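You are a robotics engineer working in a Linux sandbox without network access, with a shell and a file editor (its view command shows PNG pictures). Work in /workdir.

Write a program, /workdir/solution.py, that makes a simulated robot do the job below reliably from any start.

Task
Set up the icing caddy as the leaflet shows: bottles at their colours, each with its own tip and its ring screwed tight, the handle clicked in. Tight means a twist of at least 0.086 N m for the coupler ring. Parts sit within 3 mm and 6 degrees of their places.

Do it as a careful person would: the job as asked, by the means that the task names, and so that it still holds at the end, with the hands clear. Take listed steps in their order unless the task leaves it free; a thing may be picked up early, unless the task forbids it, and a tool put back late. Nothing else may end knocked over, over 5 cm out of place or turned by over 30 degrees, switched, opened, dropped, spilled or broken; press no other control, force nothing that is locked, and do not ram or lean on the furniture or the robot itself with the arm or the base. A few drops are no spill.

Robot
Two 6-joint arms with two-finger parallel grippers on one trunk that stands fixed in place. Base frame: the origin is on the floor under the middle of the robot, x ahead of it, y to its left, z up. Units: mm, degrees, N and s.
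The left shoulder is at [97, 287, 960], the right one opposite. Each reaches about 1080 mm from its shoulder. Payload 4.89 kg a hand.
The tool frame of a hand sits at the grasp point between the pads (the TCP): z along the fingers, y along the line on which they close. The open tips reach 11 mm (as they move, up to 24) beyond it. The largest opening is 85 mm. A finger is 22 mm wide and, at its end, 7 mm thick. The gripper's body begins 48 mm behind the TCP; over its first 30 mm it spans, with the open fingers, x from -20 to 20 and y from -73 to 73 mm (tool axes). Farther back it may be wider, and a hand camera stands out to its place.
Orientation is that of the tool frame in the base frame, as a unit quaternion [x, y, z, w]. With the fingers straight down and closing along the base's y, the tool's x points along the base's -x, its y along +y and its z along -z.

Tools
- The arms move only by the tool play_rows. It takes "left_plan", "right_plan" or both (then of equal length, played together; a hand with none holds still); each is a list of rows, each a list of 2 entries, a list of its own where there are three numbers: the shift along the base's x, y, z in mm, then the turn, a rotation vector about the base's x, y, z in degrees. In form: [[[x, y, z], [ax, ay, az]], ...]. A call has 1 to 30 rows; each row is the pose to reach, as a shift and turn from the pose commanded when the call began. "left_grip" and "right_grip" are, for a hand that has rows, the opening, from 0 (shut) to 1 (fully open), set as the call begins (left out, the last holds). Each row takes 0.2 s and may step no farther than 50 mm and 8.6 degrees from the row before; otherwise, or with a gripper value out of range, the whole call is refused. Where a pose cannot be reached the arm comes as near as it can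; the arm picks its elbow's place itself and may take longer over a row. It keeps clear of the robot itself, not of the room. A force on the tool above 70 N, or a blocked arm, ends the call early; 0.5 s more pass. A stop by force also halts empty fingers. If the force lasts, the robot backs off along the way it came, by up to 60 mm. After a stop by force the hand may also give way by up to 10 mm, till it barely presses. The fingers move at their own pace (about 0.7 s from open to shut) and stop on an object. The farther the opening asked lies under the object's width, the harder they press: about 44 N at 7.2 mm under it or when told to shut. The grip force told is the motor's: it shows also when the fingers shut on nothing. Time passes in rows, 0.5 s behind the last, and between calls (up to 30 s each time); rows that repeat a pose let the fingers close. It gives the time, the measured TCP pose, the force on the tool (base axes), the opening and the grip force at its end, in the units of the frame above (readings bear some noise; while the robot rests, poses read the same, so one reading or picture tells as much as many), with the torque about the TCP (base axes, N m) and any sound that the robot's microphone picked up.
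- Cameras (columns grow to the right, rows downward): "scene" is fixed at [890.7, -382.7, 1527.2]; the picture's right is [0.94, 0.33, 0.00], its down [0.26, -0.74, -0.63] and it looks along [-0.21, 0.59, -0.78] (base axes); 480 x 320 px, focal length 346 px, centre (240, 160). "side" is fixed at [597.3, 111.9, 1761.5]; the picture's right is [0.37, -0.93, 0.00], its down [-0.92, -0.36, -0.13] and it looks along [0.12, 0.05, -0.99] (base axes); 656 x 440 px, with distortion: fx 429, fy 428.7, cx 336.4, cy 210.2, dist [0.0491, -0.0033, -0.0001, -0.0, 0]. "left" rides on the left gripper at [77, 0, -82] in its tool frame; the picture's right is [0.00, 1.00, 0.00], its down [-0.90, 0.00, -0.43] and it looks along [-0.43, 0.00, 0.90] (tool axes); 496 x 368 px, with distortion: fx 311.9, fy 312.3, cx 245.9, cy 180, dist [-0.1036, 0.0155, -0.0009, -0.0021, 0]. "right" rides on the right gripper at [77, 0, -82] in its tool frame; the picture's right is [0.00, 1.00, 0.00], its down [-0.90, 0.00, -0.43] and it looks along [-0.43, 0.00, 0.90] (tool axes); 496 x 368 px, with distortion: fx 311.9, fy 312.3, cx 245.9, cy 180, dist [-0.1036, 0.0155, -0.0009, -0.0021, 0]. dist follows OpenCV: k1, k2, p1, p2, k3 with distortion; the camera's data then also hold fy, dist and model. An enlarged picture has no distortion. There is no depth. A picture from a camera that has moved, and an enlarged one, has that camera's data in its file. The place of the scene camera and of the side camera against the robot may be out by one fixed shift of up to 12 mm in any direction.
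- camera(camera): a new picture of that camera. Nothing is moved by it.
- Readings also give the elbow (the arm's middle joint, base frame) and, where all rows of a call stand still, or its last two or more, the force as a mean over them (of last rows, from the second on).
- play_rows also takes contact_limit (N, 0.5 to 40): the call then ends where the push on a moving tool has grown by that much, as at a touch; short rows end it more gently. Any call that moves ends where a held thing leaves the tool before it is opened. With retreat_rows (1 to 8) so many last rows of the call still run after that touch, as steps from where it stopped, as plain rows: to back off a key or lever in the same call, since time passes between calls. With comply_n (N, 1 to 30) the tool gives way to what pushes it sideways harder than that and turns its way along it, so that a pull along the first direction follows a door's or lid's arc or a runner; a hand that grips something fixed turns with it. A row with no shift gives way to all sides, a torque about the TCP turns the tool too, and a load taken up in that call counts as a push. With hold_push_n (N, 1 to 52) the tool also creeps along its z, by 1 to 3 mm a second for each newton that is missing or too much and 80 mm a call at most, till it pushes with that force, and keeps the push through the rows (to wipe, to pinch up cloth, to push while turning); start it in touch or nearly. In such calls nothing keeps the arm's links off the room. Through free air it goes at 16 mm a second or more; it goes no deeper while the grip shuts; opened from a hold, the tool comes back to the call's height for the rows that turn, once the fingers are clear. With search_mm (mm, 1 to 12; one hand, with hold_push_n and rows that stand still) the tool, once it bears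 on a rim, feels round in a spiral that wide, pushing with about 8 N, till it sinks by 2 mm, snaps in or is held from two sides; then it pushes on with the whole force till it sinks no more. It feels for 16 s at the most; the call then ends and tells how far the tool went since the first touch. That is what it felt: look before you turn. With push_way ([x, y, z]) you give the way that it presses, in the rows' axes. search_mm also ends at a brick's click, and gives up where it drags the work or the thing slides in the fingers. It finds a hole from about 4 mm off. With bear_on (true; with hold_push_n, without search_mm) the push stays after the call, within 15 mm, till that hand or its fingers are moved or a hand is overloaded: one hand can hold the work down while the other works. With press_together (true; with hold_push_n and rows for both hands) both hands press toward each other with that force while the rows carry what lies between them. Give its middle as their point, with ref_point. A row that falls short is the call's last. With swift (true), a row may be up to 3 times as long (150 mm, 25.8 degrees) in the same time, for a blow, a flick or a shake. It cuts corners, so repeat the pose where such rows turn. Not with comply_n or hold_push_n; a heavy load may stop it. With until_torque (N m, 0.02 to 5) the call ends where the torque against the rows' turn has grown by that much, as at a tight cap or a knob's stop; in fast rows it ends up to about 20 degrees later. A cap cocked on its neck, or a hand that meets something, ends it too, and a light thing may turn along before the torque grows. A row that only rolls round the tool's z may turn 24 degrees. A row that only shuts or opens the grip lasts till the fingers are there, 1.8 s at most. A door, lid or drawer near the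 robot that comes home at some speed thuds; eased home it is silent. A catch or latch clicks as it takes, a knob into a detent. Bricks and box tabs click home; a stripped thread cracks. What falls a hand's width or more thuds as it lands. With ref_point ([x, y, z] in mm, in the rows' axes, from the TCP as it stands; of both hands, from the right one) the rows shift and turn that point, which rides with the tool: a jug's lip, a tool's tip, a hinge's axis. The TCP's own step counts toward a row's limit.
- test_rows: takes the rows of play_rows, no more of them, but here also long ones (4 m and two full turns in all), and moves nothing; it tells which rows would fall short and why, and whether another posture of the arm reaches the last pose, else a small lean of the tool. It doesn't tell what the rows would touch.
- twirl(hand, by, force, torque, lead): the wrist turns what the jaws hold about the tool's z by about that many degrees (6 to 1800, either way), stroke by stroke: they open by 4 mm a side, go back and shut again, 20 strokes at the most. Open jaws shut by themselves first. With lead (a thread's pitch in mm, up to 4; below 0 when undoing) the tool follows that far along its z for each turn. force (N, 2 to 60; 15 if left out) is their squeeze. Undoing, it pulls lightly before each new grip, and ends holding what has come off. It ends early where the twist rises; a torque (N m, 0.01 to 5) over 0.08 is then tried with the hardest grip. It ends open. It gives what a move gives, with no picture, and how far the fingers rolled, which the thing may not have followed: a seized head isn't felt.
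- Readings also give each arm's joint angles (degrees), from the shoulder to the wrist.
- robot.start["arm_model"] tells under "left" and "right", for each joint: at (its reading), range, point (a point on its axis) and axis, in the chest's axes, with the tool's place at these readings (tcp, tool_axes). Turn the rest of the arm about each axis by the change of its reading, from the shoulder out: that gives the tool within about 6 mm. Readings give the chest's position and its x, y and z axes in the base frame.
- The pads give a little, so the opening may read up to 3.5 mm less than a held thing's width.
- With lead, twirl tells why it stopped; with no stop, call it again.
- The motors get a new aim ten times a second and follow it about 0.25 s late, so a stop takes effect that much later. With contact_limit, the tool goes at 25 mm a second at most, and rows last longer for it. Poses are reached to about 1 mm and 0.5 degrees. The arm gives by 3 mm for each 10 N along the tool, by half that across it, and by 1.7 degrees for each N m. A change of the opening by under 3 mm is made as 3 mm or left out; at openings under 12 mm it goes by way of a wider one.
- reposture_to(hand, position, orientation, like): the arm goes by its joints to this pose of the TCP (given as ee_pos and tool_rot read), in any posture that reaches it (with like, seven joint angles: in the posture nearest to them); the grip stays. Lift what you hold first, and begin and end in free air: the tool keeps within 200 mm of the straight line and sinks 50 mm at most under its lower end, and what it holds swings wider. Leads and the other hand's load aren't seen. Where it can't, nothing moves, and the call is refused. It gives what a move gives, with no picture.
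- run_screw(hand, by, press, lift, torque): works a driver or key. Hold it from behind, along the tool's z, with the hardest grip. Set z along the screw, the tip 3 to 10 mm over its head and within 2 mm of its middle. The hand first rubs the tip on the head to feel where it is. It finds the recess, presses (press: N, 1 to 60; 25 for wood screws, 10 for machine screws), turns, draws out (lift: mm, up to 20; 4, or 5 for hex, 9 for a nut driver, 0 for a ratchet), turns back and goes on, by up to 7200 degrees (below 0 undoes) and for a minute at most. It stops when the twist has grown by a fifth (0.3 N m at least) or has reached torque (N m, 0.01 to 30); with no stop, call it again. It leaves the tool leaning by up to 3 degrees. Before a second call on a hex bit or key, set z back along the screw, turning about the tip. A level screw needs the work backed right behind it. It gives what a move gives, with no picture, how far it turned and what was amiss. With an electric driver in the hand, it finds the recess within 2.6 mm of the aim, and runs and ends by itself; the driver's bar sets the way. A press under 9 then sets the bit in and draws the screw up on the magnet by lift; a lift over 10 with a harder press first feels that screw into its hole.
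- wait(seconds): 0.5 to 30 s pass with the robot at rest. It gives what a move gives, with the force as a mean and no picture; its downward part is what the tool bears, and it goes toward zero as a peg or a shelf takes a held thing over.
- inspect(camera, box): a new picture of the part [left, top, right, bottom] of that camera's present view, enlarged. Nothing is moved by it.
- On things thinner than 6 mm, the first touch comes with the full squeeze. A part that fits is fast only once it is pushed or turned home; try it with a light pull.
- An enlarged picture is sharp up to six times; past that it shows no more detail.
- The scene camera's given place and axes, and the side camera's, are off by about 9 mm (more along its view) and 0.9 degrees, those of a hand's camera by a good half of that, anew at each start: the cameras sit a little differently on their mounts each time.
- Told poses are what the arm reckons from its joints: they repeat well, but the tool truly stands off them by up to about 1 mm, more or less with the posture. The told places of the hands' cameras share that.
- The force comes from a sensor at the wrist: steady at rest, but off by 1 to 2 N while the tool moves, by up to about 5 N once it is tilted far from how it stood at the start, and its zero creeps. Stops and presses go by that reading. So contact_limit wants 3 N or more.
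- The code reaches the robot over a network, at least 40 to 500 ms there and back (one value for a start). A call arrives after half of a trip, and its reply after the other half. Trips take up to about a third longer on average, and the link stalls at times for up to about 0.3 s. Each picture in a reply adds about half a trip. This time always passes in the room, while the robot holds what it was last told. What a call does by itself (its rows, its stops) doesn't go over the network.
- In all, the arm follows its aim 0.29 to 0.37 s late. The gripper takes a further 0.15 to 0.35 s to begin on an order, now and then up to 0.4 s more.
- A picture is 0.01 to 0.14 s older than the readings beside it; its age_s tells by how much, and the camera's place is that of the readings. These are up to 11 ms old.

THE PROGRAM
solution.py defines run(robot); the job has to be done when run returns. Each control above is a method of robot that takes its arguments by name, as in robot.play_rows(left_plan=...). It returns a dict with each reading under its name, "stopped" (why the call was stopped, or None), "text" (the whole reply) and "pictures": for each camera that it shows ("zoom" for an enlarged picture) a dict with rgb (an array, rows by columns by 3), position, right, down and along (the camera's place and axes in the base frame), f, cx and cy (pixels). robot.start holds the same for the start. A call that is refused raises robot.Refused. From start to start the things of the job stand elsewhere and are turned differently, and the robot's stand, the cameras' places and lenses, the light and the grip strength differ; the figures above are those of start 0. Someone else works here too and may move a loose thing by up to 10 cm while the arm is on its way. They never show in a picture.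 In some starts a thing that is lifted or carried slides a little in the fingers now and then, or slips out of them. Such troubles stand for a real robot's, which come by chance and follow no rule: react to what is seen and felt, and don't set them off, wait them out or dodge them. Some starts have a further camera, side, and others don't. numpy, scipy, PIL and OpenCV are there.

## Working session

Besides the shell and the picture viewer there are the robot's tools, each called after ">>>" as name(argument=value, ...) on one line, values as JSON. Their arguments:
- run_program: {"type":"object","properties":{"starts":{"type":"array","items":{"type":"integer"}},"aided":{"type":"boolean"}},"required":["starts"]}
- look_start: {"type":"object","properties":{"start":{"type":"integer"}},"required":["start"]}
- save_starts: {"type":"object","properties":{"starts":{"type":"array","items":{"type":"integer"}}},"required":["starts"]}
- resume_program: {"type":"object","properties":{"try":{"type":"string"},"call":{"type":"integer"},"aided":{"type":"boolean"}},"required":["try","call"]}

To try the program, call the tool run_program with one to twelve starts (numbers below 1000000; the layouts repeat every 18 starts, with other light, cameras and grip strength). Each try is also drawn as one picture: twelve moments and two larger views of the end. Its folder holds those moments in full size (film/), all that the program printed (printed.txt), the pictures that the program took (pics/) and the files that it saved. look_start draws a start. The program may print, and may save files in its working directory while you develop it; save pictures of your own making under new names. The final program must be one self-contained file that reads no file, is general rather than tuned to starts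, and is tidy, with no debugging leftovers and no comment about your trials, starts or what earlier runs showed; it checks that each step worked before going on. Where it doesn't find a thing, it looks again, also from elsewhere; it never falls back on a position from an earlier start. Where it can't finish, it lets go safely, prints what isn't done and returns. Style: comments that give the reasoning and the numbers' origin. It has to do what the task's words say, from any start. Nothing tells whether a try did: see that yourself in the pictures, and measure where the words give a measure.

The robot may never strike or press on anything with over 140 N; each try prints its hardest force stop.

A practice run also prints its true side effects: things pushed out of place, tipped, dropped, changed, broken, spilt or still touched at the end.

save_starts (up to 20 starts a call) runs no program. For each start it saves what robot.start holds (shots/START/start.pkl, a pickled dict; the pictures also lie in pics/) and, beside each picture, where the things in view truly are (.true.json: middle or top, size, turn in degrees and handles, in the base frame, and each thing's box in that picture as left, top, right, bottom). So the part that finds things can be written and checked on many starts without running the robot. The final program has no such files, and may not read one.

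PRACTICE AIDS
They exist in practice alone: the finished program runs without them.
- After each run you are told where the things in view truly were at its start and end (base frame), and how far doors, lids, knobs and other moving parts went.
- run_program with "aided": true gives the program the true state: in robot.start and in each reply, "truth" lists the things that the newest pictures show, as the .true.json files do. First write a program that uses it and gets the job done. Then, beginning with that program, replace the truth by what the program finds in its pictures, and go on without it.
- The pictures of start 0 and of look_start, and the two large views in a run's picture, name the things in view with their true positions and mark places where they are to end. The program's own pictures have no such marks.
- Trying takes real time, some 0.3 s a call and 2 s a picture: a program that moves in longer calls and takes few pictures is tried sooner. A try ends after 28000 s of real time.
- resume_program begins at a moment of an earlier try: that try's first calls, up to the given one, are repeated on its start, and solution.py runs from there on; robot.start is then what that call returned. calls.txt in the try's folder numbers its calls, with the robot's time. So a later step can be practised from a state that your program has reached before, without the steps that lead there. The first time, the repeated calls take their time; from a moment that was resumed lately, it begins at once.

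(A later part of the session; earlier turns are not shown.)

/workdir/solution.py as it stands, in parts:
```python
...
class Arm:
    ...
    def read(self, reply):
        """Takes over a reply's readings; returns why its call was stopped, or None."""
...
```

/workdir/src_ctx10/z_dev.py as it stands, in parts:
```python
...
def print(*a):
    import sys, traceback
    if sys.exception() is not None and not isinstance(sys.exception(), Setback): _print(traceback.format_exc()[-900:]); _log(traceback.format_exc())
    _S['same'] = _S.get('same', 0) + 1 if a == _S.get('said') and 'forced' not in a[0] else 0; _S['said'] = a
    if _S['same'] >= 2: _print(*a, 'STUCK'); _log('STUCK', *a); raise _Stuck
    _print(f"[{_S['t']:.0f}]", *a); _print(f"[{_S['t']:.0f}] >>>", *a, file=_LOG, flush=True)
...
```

View /workdir/v/a.png

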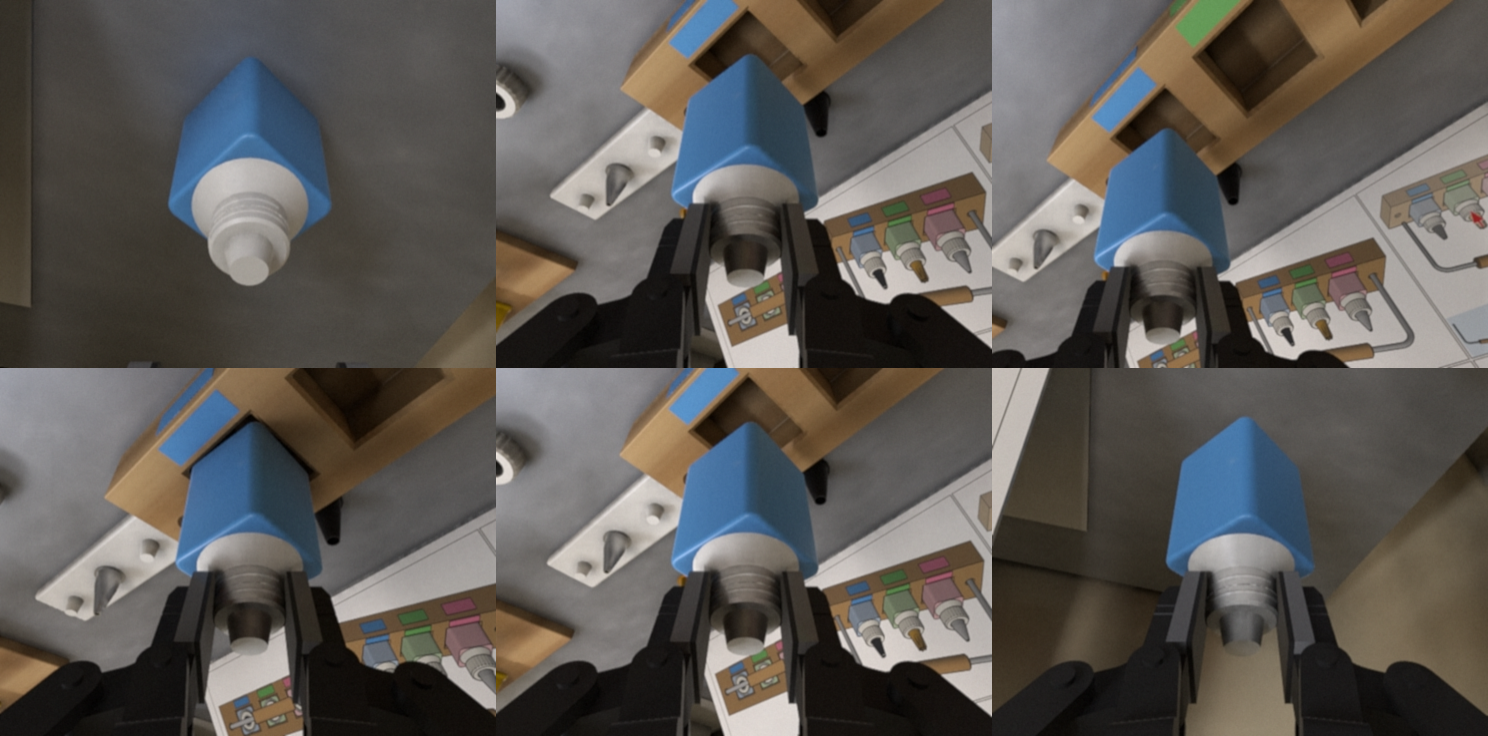

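>>> run_program(starts=[528,529,530,531,532,533])

```text
start 528: the program ran to its end; ended at 1265 s after 569 calls; force stops 0; side effects: none; picture: runs/053_start528/film.png
truly, at the start (base frame, mm): pink icing bottle middle [708.0, 430.0, 785.0], turned 87.0 degrees; silver icing tip middle [856.0, 25.0, 767.0], turned -90.0 degrees; green icing bottle middle [743.0, 333.0, 785.0], turned -173.0 degrees; gold icing tip middle [800.0, -60.0, 757.0], turned 78.0 degrees; blue icing bottle middle [785.0, 439.0, 785.0], turned -25.0 degrees; black icing tip middle [759.0, 173.0, 757.0], turned 85.0 degrees; coupler ring middle [701.0, 177.0, 748.0], turned -42.0 degrees; coupler ring middle [712.0, 41.0, 748.0], turned -125.0 degrees; coupler ring middle [742.0, -55.0, 748.0], turned 136.0 degrees; caddy handle middle [799.0, 532.0, 819.0], turned -2.0 degrees; glass storage jar middle [419.0, 711.0, 1030.0], turned 9.0 degrees; golden syrup bottle middle [278.0, 683.0, 1031.0], turned -1.0 degrees; nozzle stand middle [856.0, 25.0, 751.0], turned -90.0 degrees; handle rest middle [799.0, 532.0, 757.0], turned -92.0 degrees; icing caddy middle [836.0, 250.0, 760.0], turned -90.0 degrees; tape spool middle [808.0, -322.0, 825.0], turned 155.0 degrees
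truly, at the end (base frame, mm): pink icing bottle middle [836.0, 316.0, 797.0], turned 91.0 degrees; silver icing tip middle [836.0, 317.0, 851.0], turned -89.0 degrees; green icing bottle middle [836.0, 249.0, 797.0], turned 90.0 degrees; gold icing tip middle [836.0, 250.0, 851.0], turned 35.0 degrees; blue icing bottle middle [836.0, 184.0, 797.0], turned 0.0 degrees; black icing tip middle [836.0, 184.0, 851.0], turned 84.0 degrees; coupler ring middle [836.0, 184.0, 830.0], turned 11.0 degrees; coupler ring middle [836.0, 316.0, 830.0], turned -144.0 degrees; coupler ring middle [836.0, 249.0, 830.0], turned 6.0 degrees; caddy handle middle [836.0, 250.0, 836.0], turned -90.0 degrees; glass storage jar middle [419.0, 711.0, 1030.0], turned 9.0 degrees; golden syrup bottle middle [278.0, 683.0, 1031.0], turned -1.0 degrees
The ring on the blue bottle is tight, at 0.20 N m.
The ring on the pink bottle is tight, at 0.18 N m.
Setback: the left arm was stopped: stopped in row 10 (left hand): the held thing left the tool; the commanded pose is now the measured one.
The ring on the green bottle is tight, at 0.16 N m.
The caddy is set up.

start 529: the program ran to its end; ended at 1071 s after 500 calls; force stops 0; side effects: none; picture: runs/053_start529/film.png
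truly, at the start (base frame, mm): pink icing bottle middle [877.0, 382.0, 785.0], turned -85.0 degrees; silver icing tip middle [957.0, -34.0, 767.0], turned -121.0 degrees; green icing bottle middle [736.0, 383.0, 785.0], turned 140.0 degrees; gold icing tip middle [773.0, -109.0, 757.0], turned -5.0 degrees; blue icing bottle middle [991.0, 266.0, 785.0], turned -141.0 degrees; black icing tip middle [866.0, -2.0, 757.0], turned 20.0 degrees; coupler ring middle [744.0, 124.0, 748.0], turned 50.0 degrees; coupler ring middle [753.0, 59.0, 748.0], turned -69.0 degrees; coupler ring middle [718.0, -43.0, 748.0], turned -30.0 degrees; caddy handle middle [849.0, 479.0, 819.0], turned -2.0 degrees; glass storage jar middle [469.0, 661.0, 1030.0], turned 9.0 degrees
truly, at the end (base frame, mm): pink icing bottle middle [886.0, 265.0, 797.0], turned -180.0 degrees; silver icing tip middle [886.0, 265.0, 851.0], turned -106.0 degrees; green icing bottle middle [886.0, 200.0, 797.0], turned 0.0 degrees; gold icing tip middle [886.0, 199.0, 851.0], turned -21.0 degrees; blue icing bottle middle [885.0, 133.0, 797.0], turned -179.0 degrees; black icing tip middle [885.0, 133.0, 851.0], turned 21.0 degrees; coupler ring middle [886.0, 265.0, 830.0], turned 29.0 degrees; coupler ring middle [885.0, 133.0, 830.0], turned -61.0 degrees; coupler ring middle [886.0, 200.0, 830.0], turned -68.0 degrees; caddy handle middle [886.0, 200.0, 836.0], turned -90.0 degrees; glass storage jar middle [469.0, 661.0, 1030.0], turned 9.0 degrees; golden syrup bottle middle [328.0, 633.0, 1031.0], turned -1.0 degrees
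The ring on the blue bottle is tight, at 0.17 N m.
The ring on the pink bottle is tight, at 0.16 N m.
The ring on the green bottle is tight, at 0.16 N m.
The caddy is set up.

start 530: the program ran to its end; ended at 1643 s after 652 calls; force stops 0; side effects: none; picture: runs/053_start530/film.png
truly, at the start (base frame, mm): pink icing bottle middle [777.0, 380.0, 785.0], turned -67.0 degrees; silver icing tip middle [912.0, 55.0, 757.0], turned 97.0 degrees; green icing bottle middle [732.0, 160.0, 785.0], turned 104.0 degrees; gold icing tip middle [831.0, -134.0, 757.0], turned 42.0 degrees; blue icing bottle middle [923.0, 372.0, 785.0], turned 17.0 degrees; black icing tip middle [800.0, 23.0, 757.0], turned 3.0 degrees; coupler ring middle [657.0, 179.0, 748.0], turned 43.0 degrees; coupler ring middle [668.0, -29.0, 748.0], turned 118.0 degrees; coupler ring middle [726.0, -108.0, 748.0], turned -174.0 degrees; caddy handle middle [912.0, 486.0, 819.0], turned 2.0 degrees; glass storage jar middle [419.0, 661.0, 1030.0], turned 9.0 degrees; golden syrup bottle middle [278.0, 633.0, 1031.0], turned -1.0 degrees; nozzle stand middle [856.0, -25.0, 751.0], turned -90.0 degrees; tape spool middle [808.0, -372.0, 825.0], turned 155.0 degrees; empty core middle [808.0, -372.0, 824.0], turned 108.0 degrees; icing caddy middle [836.0, 200.0, 760.0], turned -90.0 degrees
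truly, at the end (base frame, mm): pink icing bottle middle [835.0, 266.0, 797.0], turned -89.0 degrees; silver icing tip middle [835.0, 266.0, 851.0], turned 81.0 degrees; green icing bottle middle [834.0, 200.0, 797.0], turned 0.0 degrees; gold icing tip middle [834.0, 200.0, 851.0], turned 103.0 degrees; blue icing bottle middle [834.0, 134.0, 797.0], turned 0.0 degrees; black icing tip middle [834.0, 134.0, 851.0], turned -37.0 degrees; coupler ring middle [834.0, 134.0, 830.0], turned 140.0 degrees; coupler ring middle [834.0, 200.0, 830.0], turned 81.0 degrees; coupler ring middle [835.0, 266.0, 830.0], turned -164.0 degrees; caddy handle middle [834.0, 200.0, 836.0], turned -90.0 degrees; glass storage jar middle [419.0, 661.0, 1030.0], turned 9.0 degrees
Setback: the left arm was stopped: stopped in row 7 (left hand): the held thing left the tool; the commanded pose is now the measured one.
Setback: the left arm was stopped: stopped in row 8 (left hand): the held thing left the tool; the commanded pose is now the measured one.
The ring on the pink bottle is tight, at 0.16 N m.
The ring on the green bottle is tight, at 0.17 N m.
The ring on the blue bottle is tight, at 0.20 N m.
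The caddy is set up.

start 531: the program ran to its end; ended at 2527 s after 1059 calls; force stops 0; side effects: ib handle on the floor; picture: runs/053_start531/film.png
truly, at the start (base frame, mm): pink icing bottle middle [730.0, 385.0, 785.0], turned -78.0 degrees; silver icing tip middle [729.0, 119.0, 757.0], turned 16.0 degrees; green icing bottle middle [676.0, 283.0, 785.0], turned 66.0 degrees; gold icing tip middle [908.0, -99.0, 767.0], turned -23.0 degrees; blue icing bottle middle [869.0, 398.0, 785.0], turned -105.0 degrees; black icing tip middle [901.0, 23.0, 767.0], turned -83.0 degrees; coupler ring middle [690.0, -2.0, 748.0], turned 9.0 degrees; coupler ring middle [832.0, -73.0, 748.0], turned -76.0 degrees; coupler ring middle [720.0, -92.0, 748.0], turned 10.0 degrees; caddy handle middle [798.0, 471.0, 819.0], turned -1.0 degrees; glass storage jar middle [419.0, 661.0, 1030.0], turned 9.0 degrees; tape spool middle [808.0, -372.0, 825.0], turned 155.0 degrees; empty core middle [808.0, -372.0, 824.0], turned 108.0 degrees
truly, at the end (base frame, mm): pink icing bottle middle [835.0, 266.0, 797.0], turned -179.0 degrees; silver icing tip middle [836.0, 266.0, 851.0], turned 31.0 degrees; green icing bottle middle [836.0, 200.0, 797.0], turned 0.0 degrees; gold icing tip middle [836.0, 200.0, 851.0], turned 20.0 degrees; blue icing bottle middle [836.0, 134.0, 797.0], turned -179.0 degrees; black icing tip middle [836.0, 133.0, 851.0], turned -89.0 degrees; coupler ring middle [836.0, 200.0, 830.0], turned -10.0 degrees; coupler ring middle [835.0, 266.0, 830.0], turned -37.0 degrees; coupler ring middle [836.0, 134.0, 830.0], turned -12.0 degrees; caddy handle middle [839.0, 591.0, 75.0], turned 35.0 degrees; glass storage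 jar middle [419.0, 661.0, 1030.0], turned 9.0 degrees
Setback: the left arm was stopped: stopped in row 6 (left hand): the held thing left the tool; the commanded pose is now the measured one.
Setback: the left arm was stopped: stopped in row 8 (left hand): the held thing left the tool; the commanded pose is now the measured one.
The ring on the blue bottle is tight, at 0.18 N m.
The ring on the pink bottle is tight, at 0.17 N m.
The ring on the green bottle is tight, at 0.19 N m.
Setback: the left arm was stopped: stopped in row 8 (left hand): the held thing left the tool; the commanded pose is now the measured one.
Setback: the handle isn't in sight.
Setback: the handle isn't in sight.
Setback: the handle isn't in sight.
Setback: the handle isn't in sight.
Setback: the handle isn't in sight.
Setback: the handle isn't in sight.
Setback: the handle isn't in sight.
Setback: the handle isn't in sight.
Setback: the handle isn't in sight.
Setback: the handle isn't in sight.
Setback: the handle isn't in sight.
Setback: the handle isn't in sight.
Setback: the handle isn't in sight.
Setback: the handle isn't in sight.
Setback: the handle isn't in sight.
Setback: the handle isn't in sight.
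Setback: the handle isn't in sight.
Setback: the handle isn't in sight.
Setback: the handle isn't in sight.
Setback: the handle isn't in sight.
Setback: the handle isn't in sight.
Not done: handle.

start 532: the program ran to its end; ended at 1127 s after 500 calls; force stops 0; side effects: none; picture: runs/053_start532/film.png
truly, at the start (base frame, mm): pink icing bottle middle [826.0, 428.0, 785.0], turned -96.0 degrees; silver icing tip middle [799.0, -15.0, 757.0], turned 176.0 degrees; green icing bottle middle [741.0, 418.0, 785.0], turned 158.0 degrees; gold icing tip middle [938.0, -135.0, 757.0], turned 97.0 degrees; blue icing bottle middle [1023.0, 430.0, 785.0], turned -84.0 degrees; black icing tip middle [856.0, 75.0, 767.0], turned -90.0 degrees; coupler ring middle [677.0, 117.0, 748.0], turned 120.0 degrees; coupler ring middle [713.0, 43.0, 748.0], turned 136.0 degrees; coupler ring middle [773.0, 74.0, 748.0], turned 172.0 degrees; caddy handle middle [806.0, 548.0, 819.0], turned 0.0 degrees; glass storage jar middle [419.0, 711.0, 1030.0], turned 9.0 degrees
truly, at the end (base frame, mm): pink icing bottle middle [836.0, 316.0, 797.0], turned -179.0 degrees; silver icing tip middle [836.0, 316.0, 851.0], turned 176.0 degrees; green icing bottle middle [836.0, 250.0, 797.0], turned 91.0 degrees; gold icing tip middle [835.0, 250.0, 851.0], turned 114.0 degrees; blue icing bottle middle [835.0, 184.0, 797.0], turned -89.0 degrees; black icing tip middle [835.0, 184.0, 851.0], turned -148.0 degrees; coupler ring middle [835.0, 184.0, 830.0], turned 80.0 degrees; coupler ring middle [836.0, 316.0, 830.0], turned 100.0 degrees; coupler ring middle [836.0, 250.0, 830.0], turned 90.0 degrees; caddy handle middle [836.0, 250.0, 836.0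], turned -90.0 degrees; glass storage jar middle [419.0, 711.0, 1030.0], turned 9.0 degrees
The ring on the blue bottle is tight, at 0.16 N m.
The ring on the pink bottle is tight, at 0.18 N m.
The ring on the green bottle is tight, at 0.16 N m.
The caddy is set up.

start 533: the program ran to its end; ended at 1316 s after 517 calls; force stops 0; side effects: none; picture: runs/053_start533/film.png
truly, at the start (base frame, mm): pink icing bottle middle [818.0, 386.0, 785.0], turned -115.0 degrees; silver icing tip middle [803.0, 31.0, 757.0], turned -57.0 degrees; green icing bottle middle [671.0, 237.0, 785.0], turned -162.0 degrees; gold icing tip middle [920.0, -5.0, 757.0], turned 27.0 degrees; blue icing bottle middle [930.0, 282.0, 785.0], turned -127.0 degrees; black icing tip middle [928.0, 80.0, 757.0], turned -179.0 degrees; coupler ring middle [717.0, 82.0, 748.0], turned 2.0 degrees; coupler ring middle [727.0, -61.0, 748.0], turned -97.0 degrees; coupler ring middle [758.0, -128.0, 748.0], turned -110.0 degrees; caddy handle middle [901.0, 467.0, 819.0], turned -2.0 degrees; lid middle [419.0, 661.0, 1115.0], turned 9.0 degrees; glass storage jar middle [419.0, 661.0, 1030.0], turned 9.0 degrees; nozzle stand middle [856.0, -25.0, 751.0], turned -90.0 degrees; icing caddy middle [836.0, 200.0, 760.0], turned -90.0 degrees; handle rest middle [901.0, 467.0, 757.0], turned -92.0 degrees; tape spool middle [808.0, -372.0, 825.0], turned 155.0 degrees
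truly, at the end (base frame, mm): pink icing bottle middle [835.0, 265.0, 797.0], turned -180.0 degrees; silver icing tip middle [835.0, 265.0, 851.0], turned -95.0 degrees; green icing bottle middle [835.0, 199.0, 797.0], turned 90.0 degrees; gold icing tip middle [835.0, 199.0, 851.0], turned 13.0 degrees; blue icing bottle middle [835.0, 133.0, 797.0], turned -90.0 degrees; black icing tip middle [834.0, 133.0, 851.0], turned 149.0 degrees; coupler ring middle [835.0, 199.0, 830.0], turned -51.0 degrees; coupler ring middle [835.0, 265.0, 830.0], turned -45.0 degrees; coupler ring middle [835.0, 133.0, 830.0], turned -117.0 degrees; caddy handle middle [835.0, 199.0, 836.0], turned -90.0 degrees; lid middle [419.0, 661.0, 1115.0], turned 9.0 degrees; glass storage jar middle [419.0, 661.0, 1030.0], turned 9.0 degrees; golden syrup bottle middle [278.0, 633.0, 1031.0], turned -1.0 degrees
The ring on the blue bottle is tight, at 0.21 N m.
The ring on the pink bottle is tight, at 0.19 N m.
The ring on the green bottle is tight, at 0.22 N m.
The caddy is set up.
```

```bash
cd /workdir; ls runs/053_start531/film; awk '{printf "%s:%s:%s ",$1,$2,substr($4,1,1)} END{print ""}' runs/053_start531/calls.txt | tr ' ' '\n' | sed -n 560,660p | tr '\n' ' '; ls runs/053_start531/pics/*.png | xargs -n1 basename | awk -F_ '$1>600 && $1<760' | tr '\n' ' '
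```

```text
00_0s.png
01_85s.png
02_159s.png
03_258s.png
04_401s.png
05_575s.png
06_894s.png
07_1165s.png
08_1438s.png
09_1781s.png
10_2088s.png
11_2527s.png
560:1302.5:p 561:1304.0:p 562:1308.6:p 563:1310.1:p 564:1314.5:p 565:1315.9:p 566:1320.6:p 567:1321.8:p 568:1323.1:p 569:1324.5:p 570:1331.2:p 571:1332.6:p 572:1337.2:p 573:1338.5:p 574:1339.7:p 575:1341.2:p 576:1347.6:p 577:1351.8:p 578:1353.3:p 579:1357.9:p 580:1359.2:p 581:1360.4:p 582:1361.9:p 583:1363.4:p 584:1365.1:p 585:1366.7:p 586:1368.3:p 587:1370.0:p 588:1371.6:p 589:1373.3:p 590:1374.9:p 591:1376.6:p 592:1378.2:p 593:1379.6:p 594:1382.3:p 595:1384.7:p 596:1384.9:i 597:1385.4:i 598:1391.0:p 599:1391.2:i 600:1392.8:p 601:1396.5:p 602:1397.9:p 603:1399.1:p 604:1400.4:p 605:1402.7:p 606:1404.7:p 607:1406.1:p 608:1407.9:p 609:1410.8:p 610:1411.0:c 611:1414.5:p 612:1414.7:c 613:1418.0:p 614:1418.2:c 615:1420.9:p 616:1421.1:c 617:1423.8:p 618:1424.0:c 619:1425.5:p 620:1427.8:p 621:1428.0:c 622:1430.7:p 623:1430.9:c 624:1437.5:p 625:1437.7:c 626:1439.2:p 627:1445.5:p 628:1445.7:c 629:1459.3:p 630:1459.5:i 631:1463.8:p 632:1464.0:i 633:1470.5:p 634:1472.6:p 635:1472.7:i 636:1475.3:p 637:1476.7:p 638:1481.8:p 639:1481.9:c 640:1485.5:p 641:1485.6:c 642:1489.2:p 643:1489.3:c 644:1492.1:p 645:1492.3:c 646:1494.8:p 647:1495.0:c 648:1497.3:p 649:1497.5:c 650:1500.2:p 651:1500.4:c 652:1506.8:p 653:1507.0:c 654:1508.5:p 655:1514.8:p 656:1514.9:c 657:1528.7:p 658:1528.9:c 659:1532.5:p 660:1532.6:c 648_zoom.png 649_zoom.png 651_zoom.png 662_left.png 664_left.png 666_left.png 668_left.png 670_left.png 673_left.png 675_left.png 678_left.png 681_left.png 683_zoom.png 685_zoom.png 688_zoom.png 692_left.png 694_left.png 696_left.png 698_left.png 700_left.png 702_left.png 704_left.png 706_left.png 710_left.png 712_left.png 714_left.png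 716_left.png 718_left.png 720_left.png 722_left.png 724_left.png 726_left.png 728_left.png 730_zoom.png 732_zoom.png 735_zoom.png 739_left.png 741_left.png 743_left.png 745_left.png 747_left.png 749_left.png 751_left.png 753_left.png 755_left.png 757_left.png 759_left.png 
```

View /workdir/runs/053_start531/film.png

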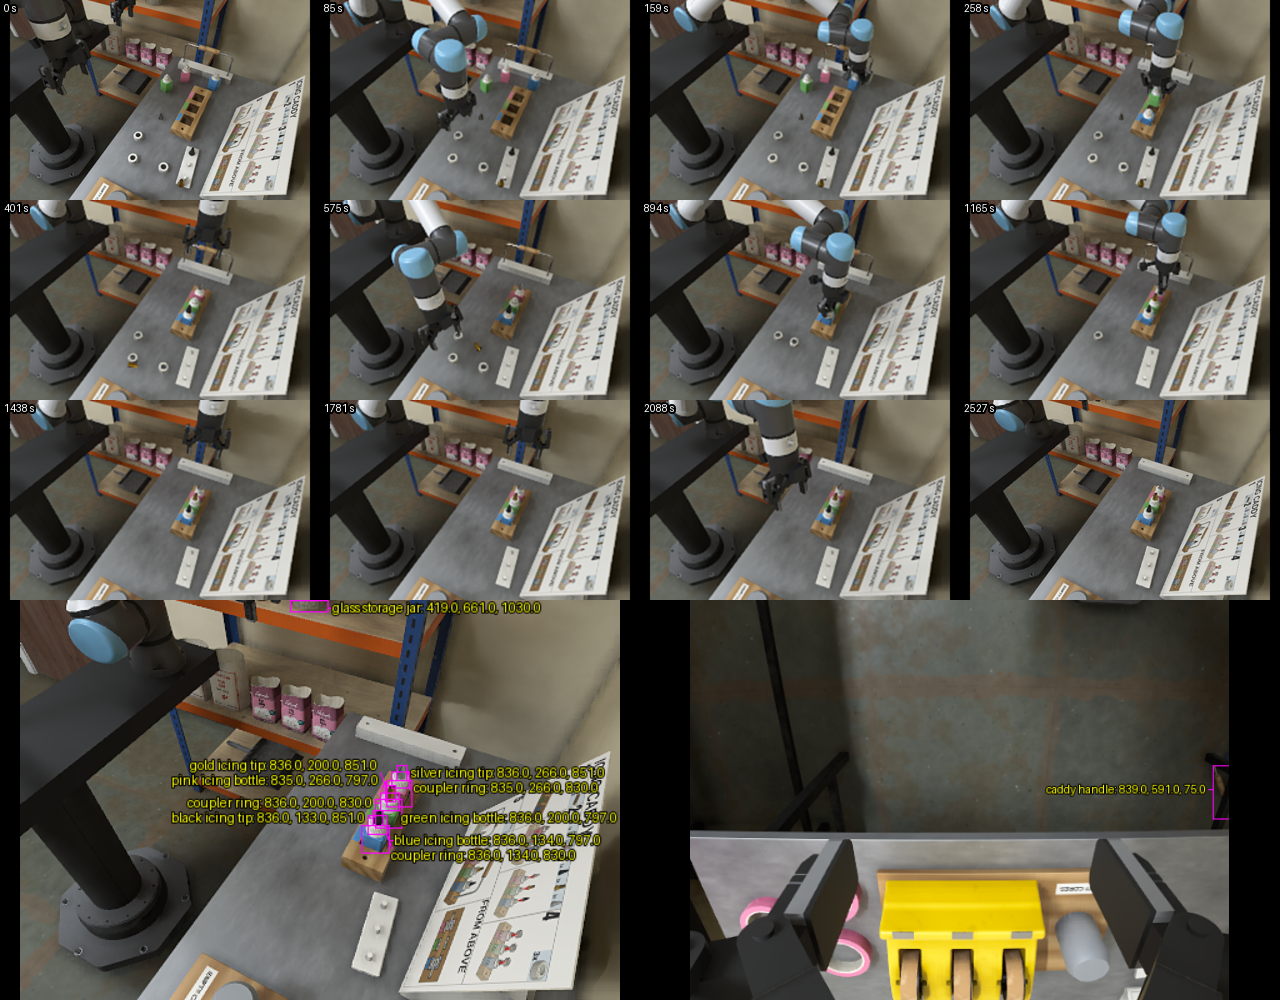

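```bash
cd /workdir && cmp solution.py sol_052.py && cmp solution.py runs/053_start533/solution.py && cmp solution.py runs/052_start522/solution.py && echo "same file as validated"; wc -l solution.py; awk 'length>110' solution.py | wc -l; grep -n -i "open(\|pickle\|truth\|DEV\b\|debug\|imwrite\|todo\|trial\|start [0-9]\|earlier run" solution.py; grep -n "print(" solution.py
python - <<'E'
import ast,re
src=open('solution.py').read(); tree=ast.parse(src)
names={n.name for n in ast.walk(tree) if isinstance(n,(ast.FunctionDef,ast.ClassDef))}|{t.id for n in tree.body if isinstance(n,ast.Assign) for x in n.targets for t in ast.walk(x) if isinstance(t,ast.Name)}
print('unused:',[n for n in names if len(re.findall(r'\b'+n+r'\b',src))<2 and n!='__init__'])
E
for r in runs/05[23]_start*; do echo "${r#*start} slips=$(grep -c 'left the tool\|slipped' $r/printed.txt) other=$(grep Setback $r/printed.txt | grep -vc 'left the tool\|slipped\|handle isn') $(grep -o '0\.[0-9]* N m' $r/printed.txt | cut -c1-4 | tr '\n' ' ') $(grep 'set up\|Not done' $r/printed.txt)"; done
```

```text
same file as validated
2176 solution.py
0
2014:        print(f"The ring on the {bottle} is tight, at {twist:.2f} N m.")
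2167:            print(f"Setback: {setback}.")
2176:    print("Not done: " + ", ".join(left_over) + "." if left_over else "The caddy is set up.")
unused: ['run']
522 slips=0 other=0 0.16 0.16 0.18  The caddy is set up.
523 slips=0 other=0 0.21 0.19 0.18  The caddy is set up.
524 slips=4 other=0 0.16 0.18 0.19  The caddy is set up.
525 slips=0 other=0 0.17 0.16 0.21  The caddy is set up.
526 slips=2 other=1 0.23 0.19 0.19  The caddy is set up.
527 slips=0 other=1 0.18 0.18 0.20  The caddy is set up.
528 slips=1 other=0 0.20 0.18 0.16  The caddy is set up.
529 slips=0 other=0 0.17 0.16 0.16  The caddy is set up.
530 slips=2 other=0 0.16 0.17 0.20  The caddy is set up.
531 slips=3 other=0 0.18 0.17 0.19  Not done: handle.
532 slips=0 other=0 0.16 0.18 0.16  The caddy is set up.
533 slips=0 other=0 0.21 0.19 0.22  The caddy is set up.
```

```bash
cd /workdir && ls -l solution.py && (f=$(find . -name 'sol_052.py' | head -1); echo "$f"; cmp solution.py "$f" && echo identical) && python3 -c "import ast;ast.parse(open('solution.py').read());print('parses')" && grep -nE "open\(|pickle|truth|imwrite|np\.load|np\.save" solution.py | head
```

```text
-rw-r--r-- 1 agent agent 111552 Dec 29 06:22 solution.py
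./sol_052.py
identical
parses
```

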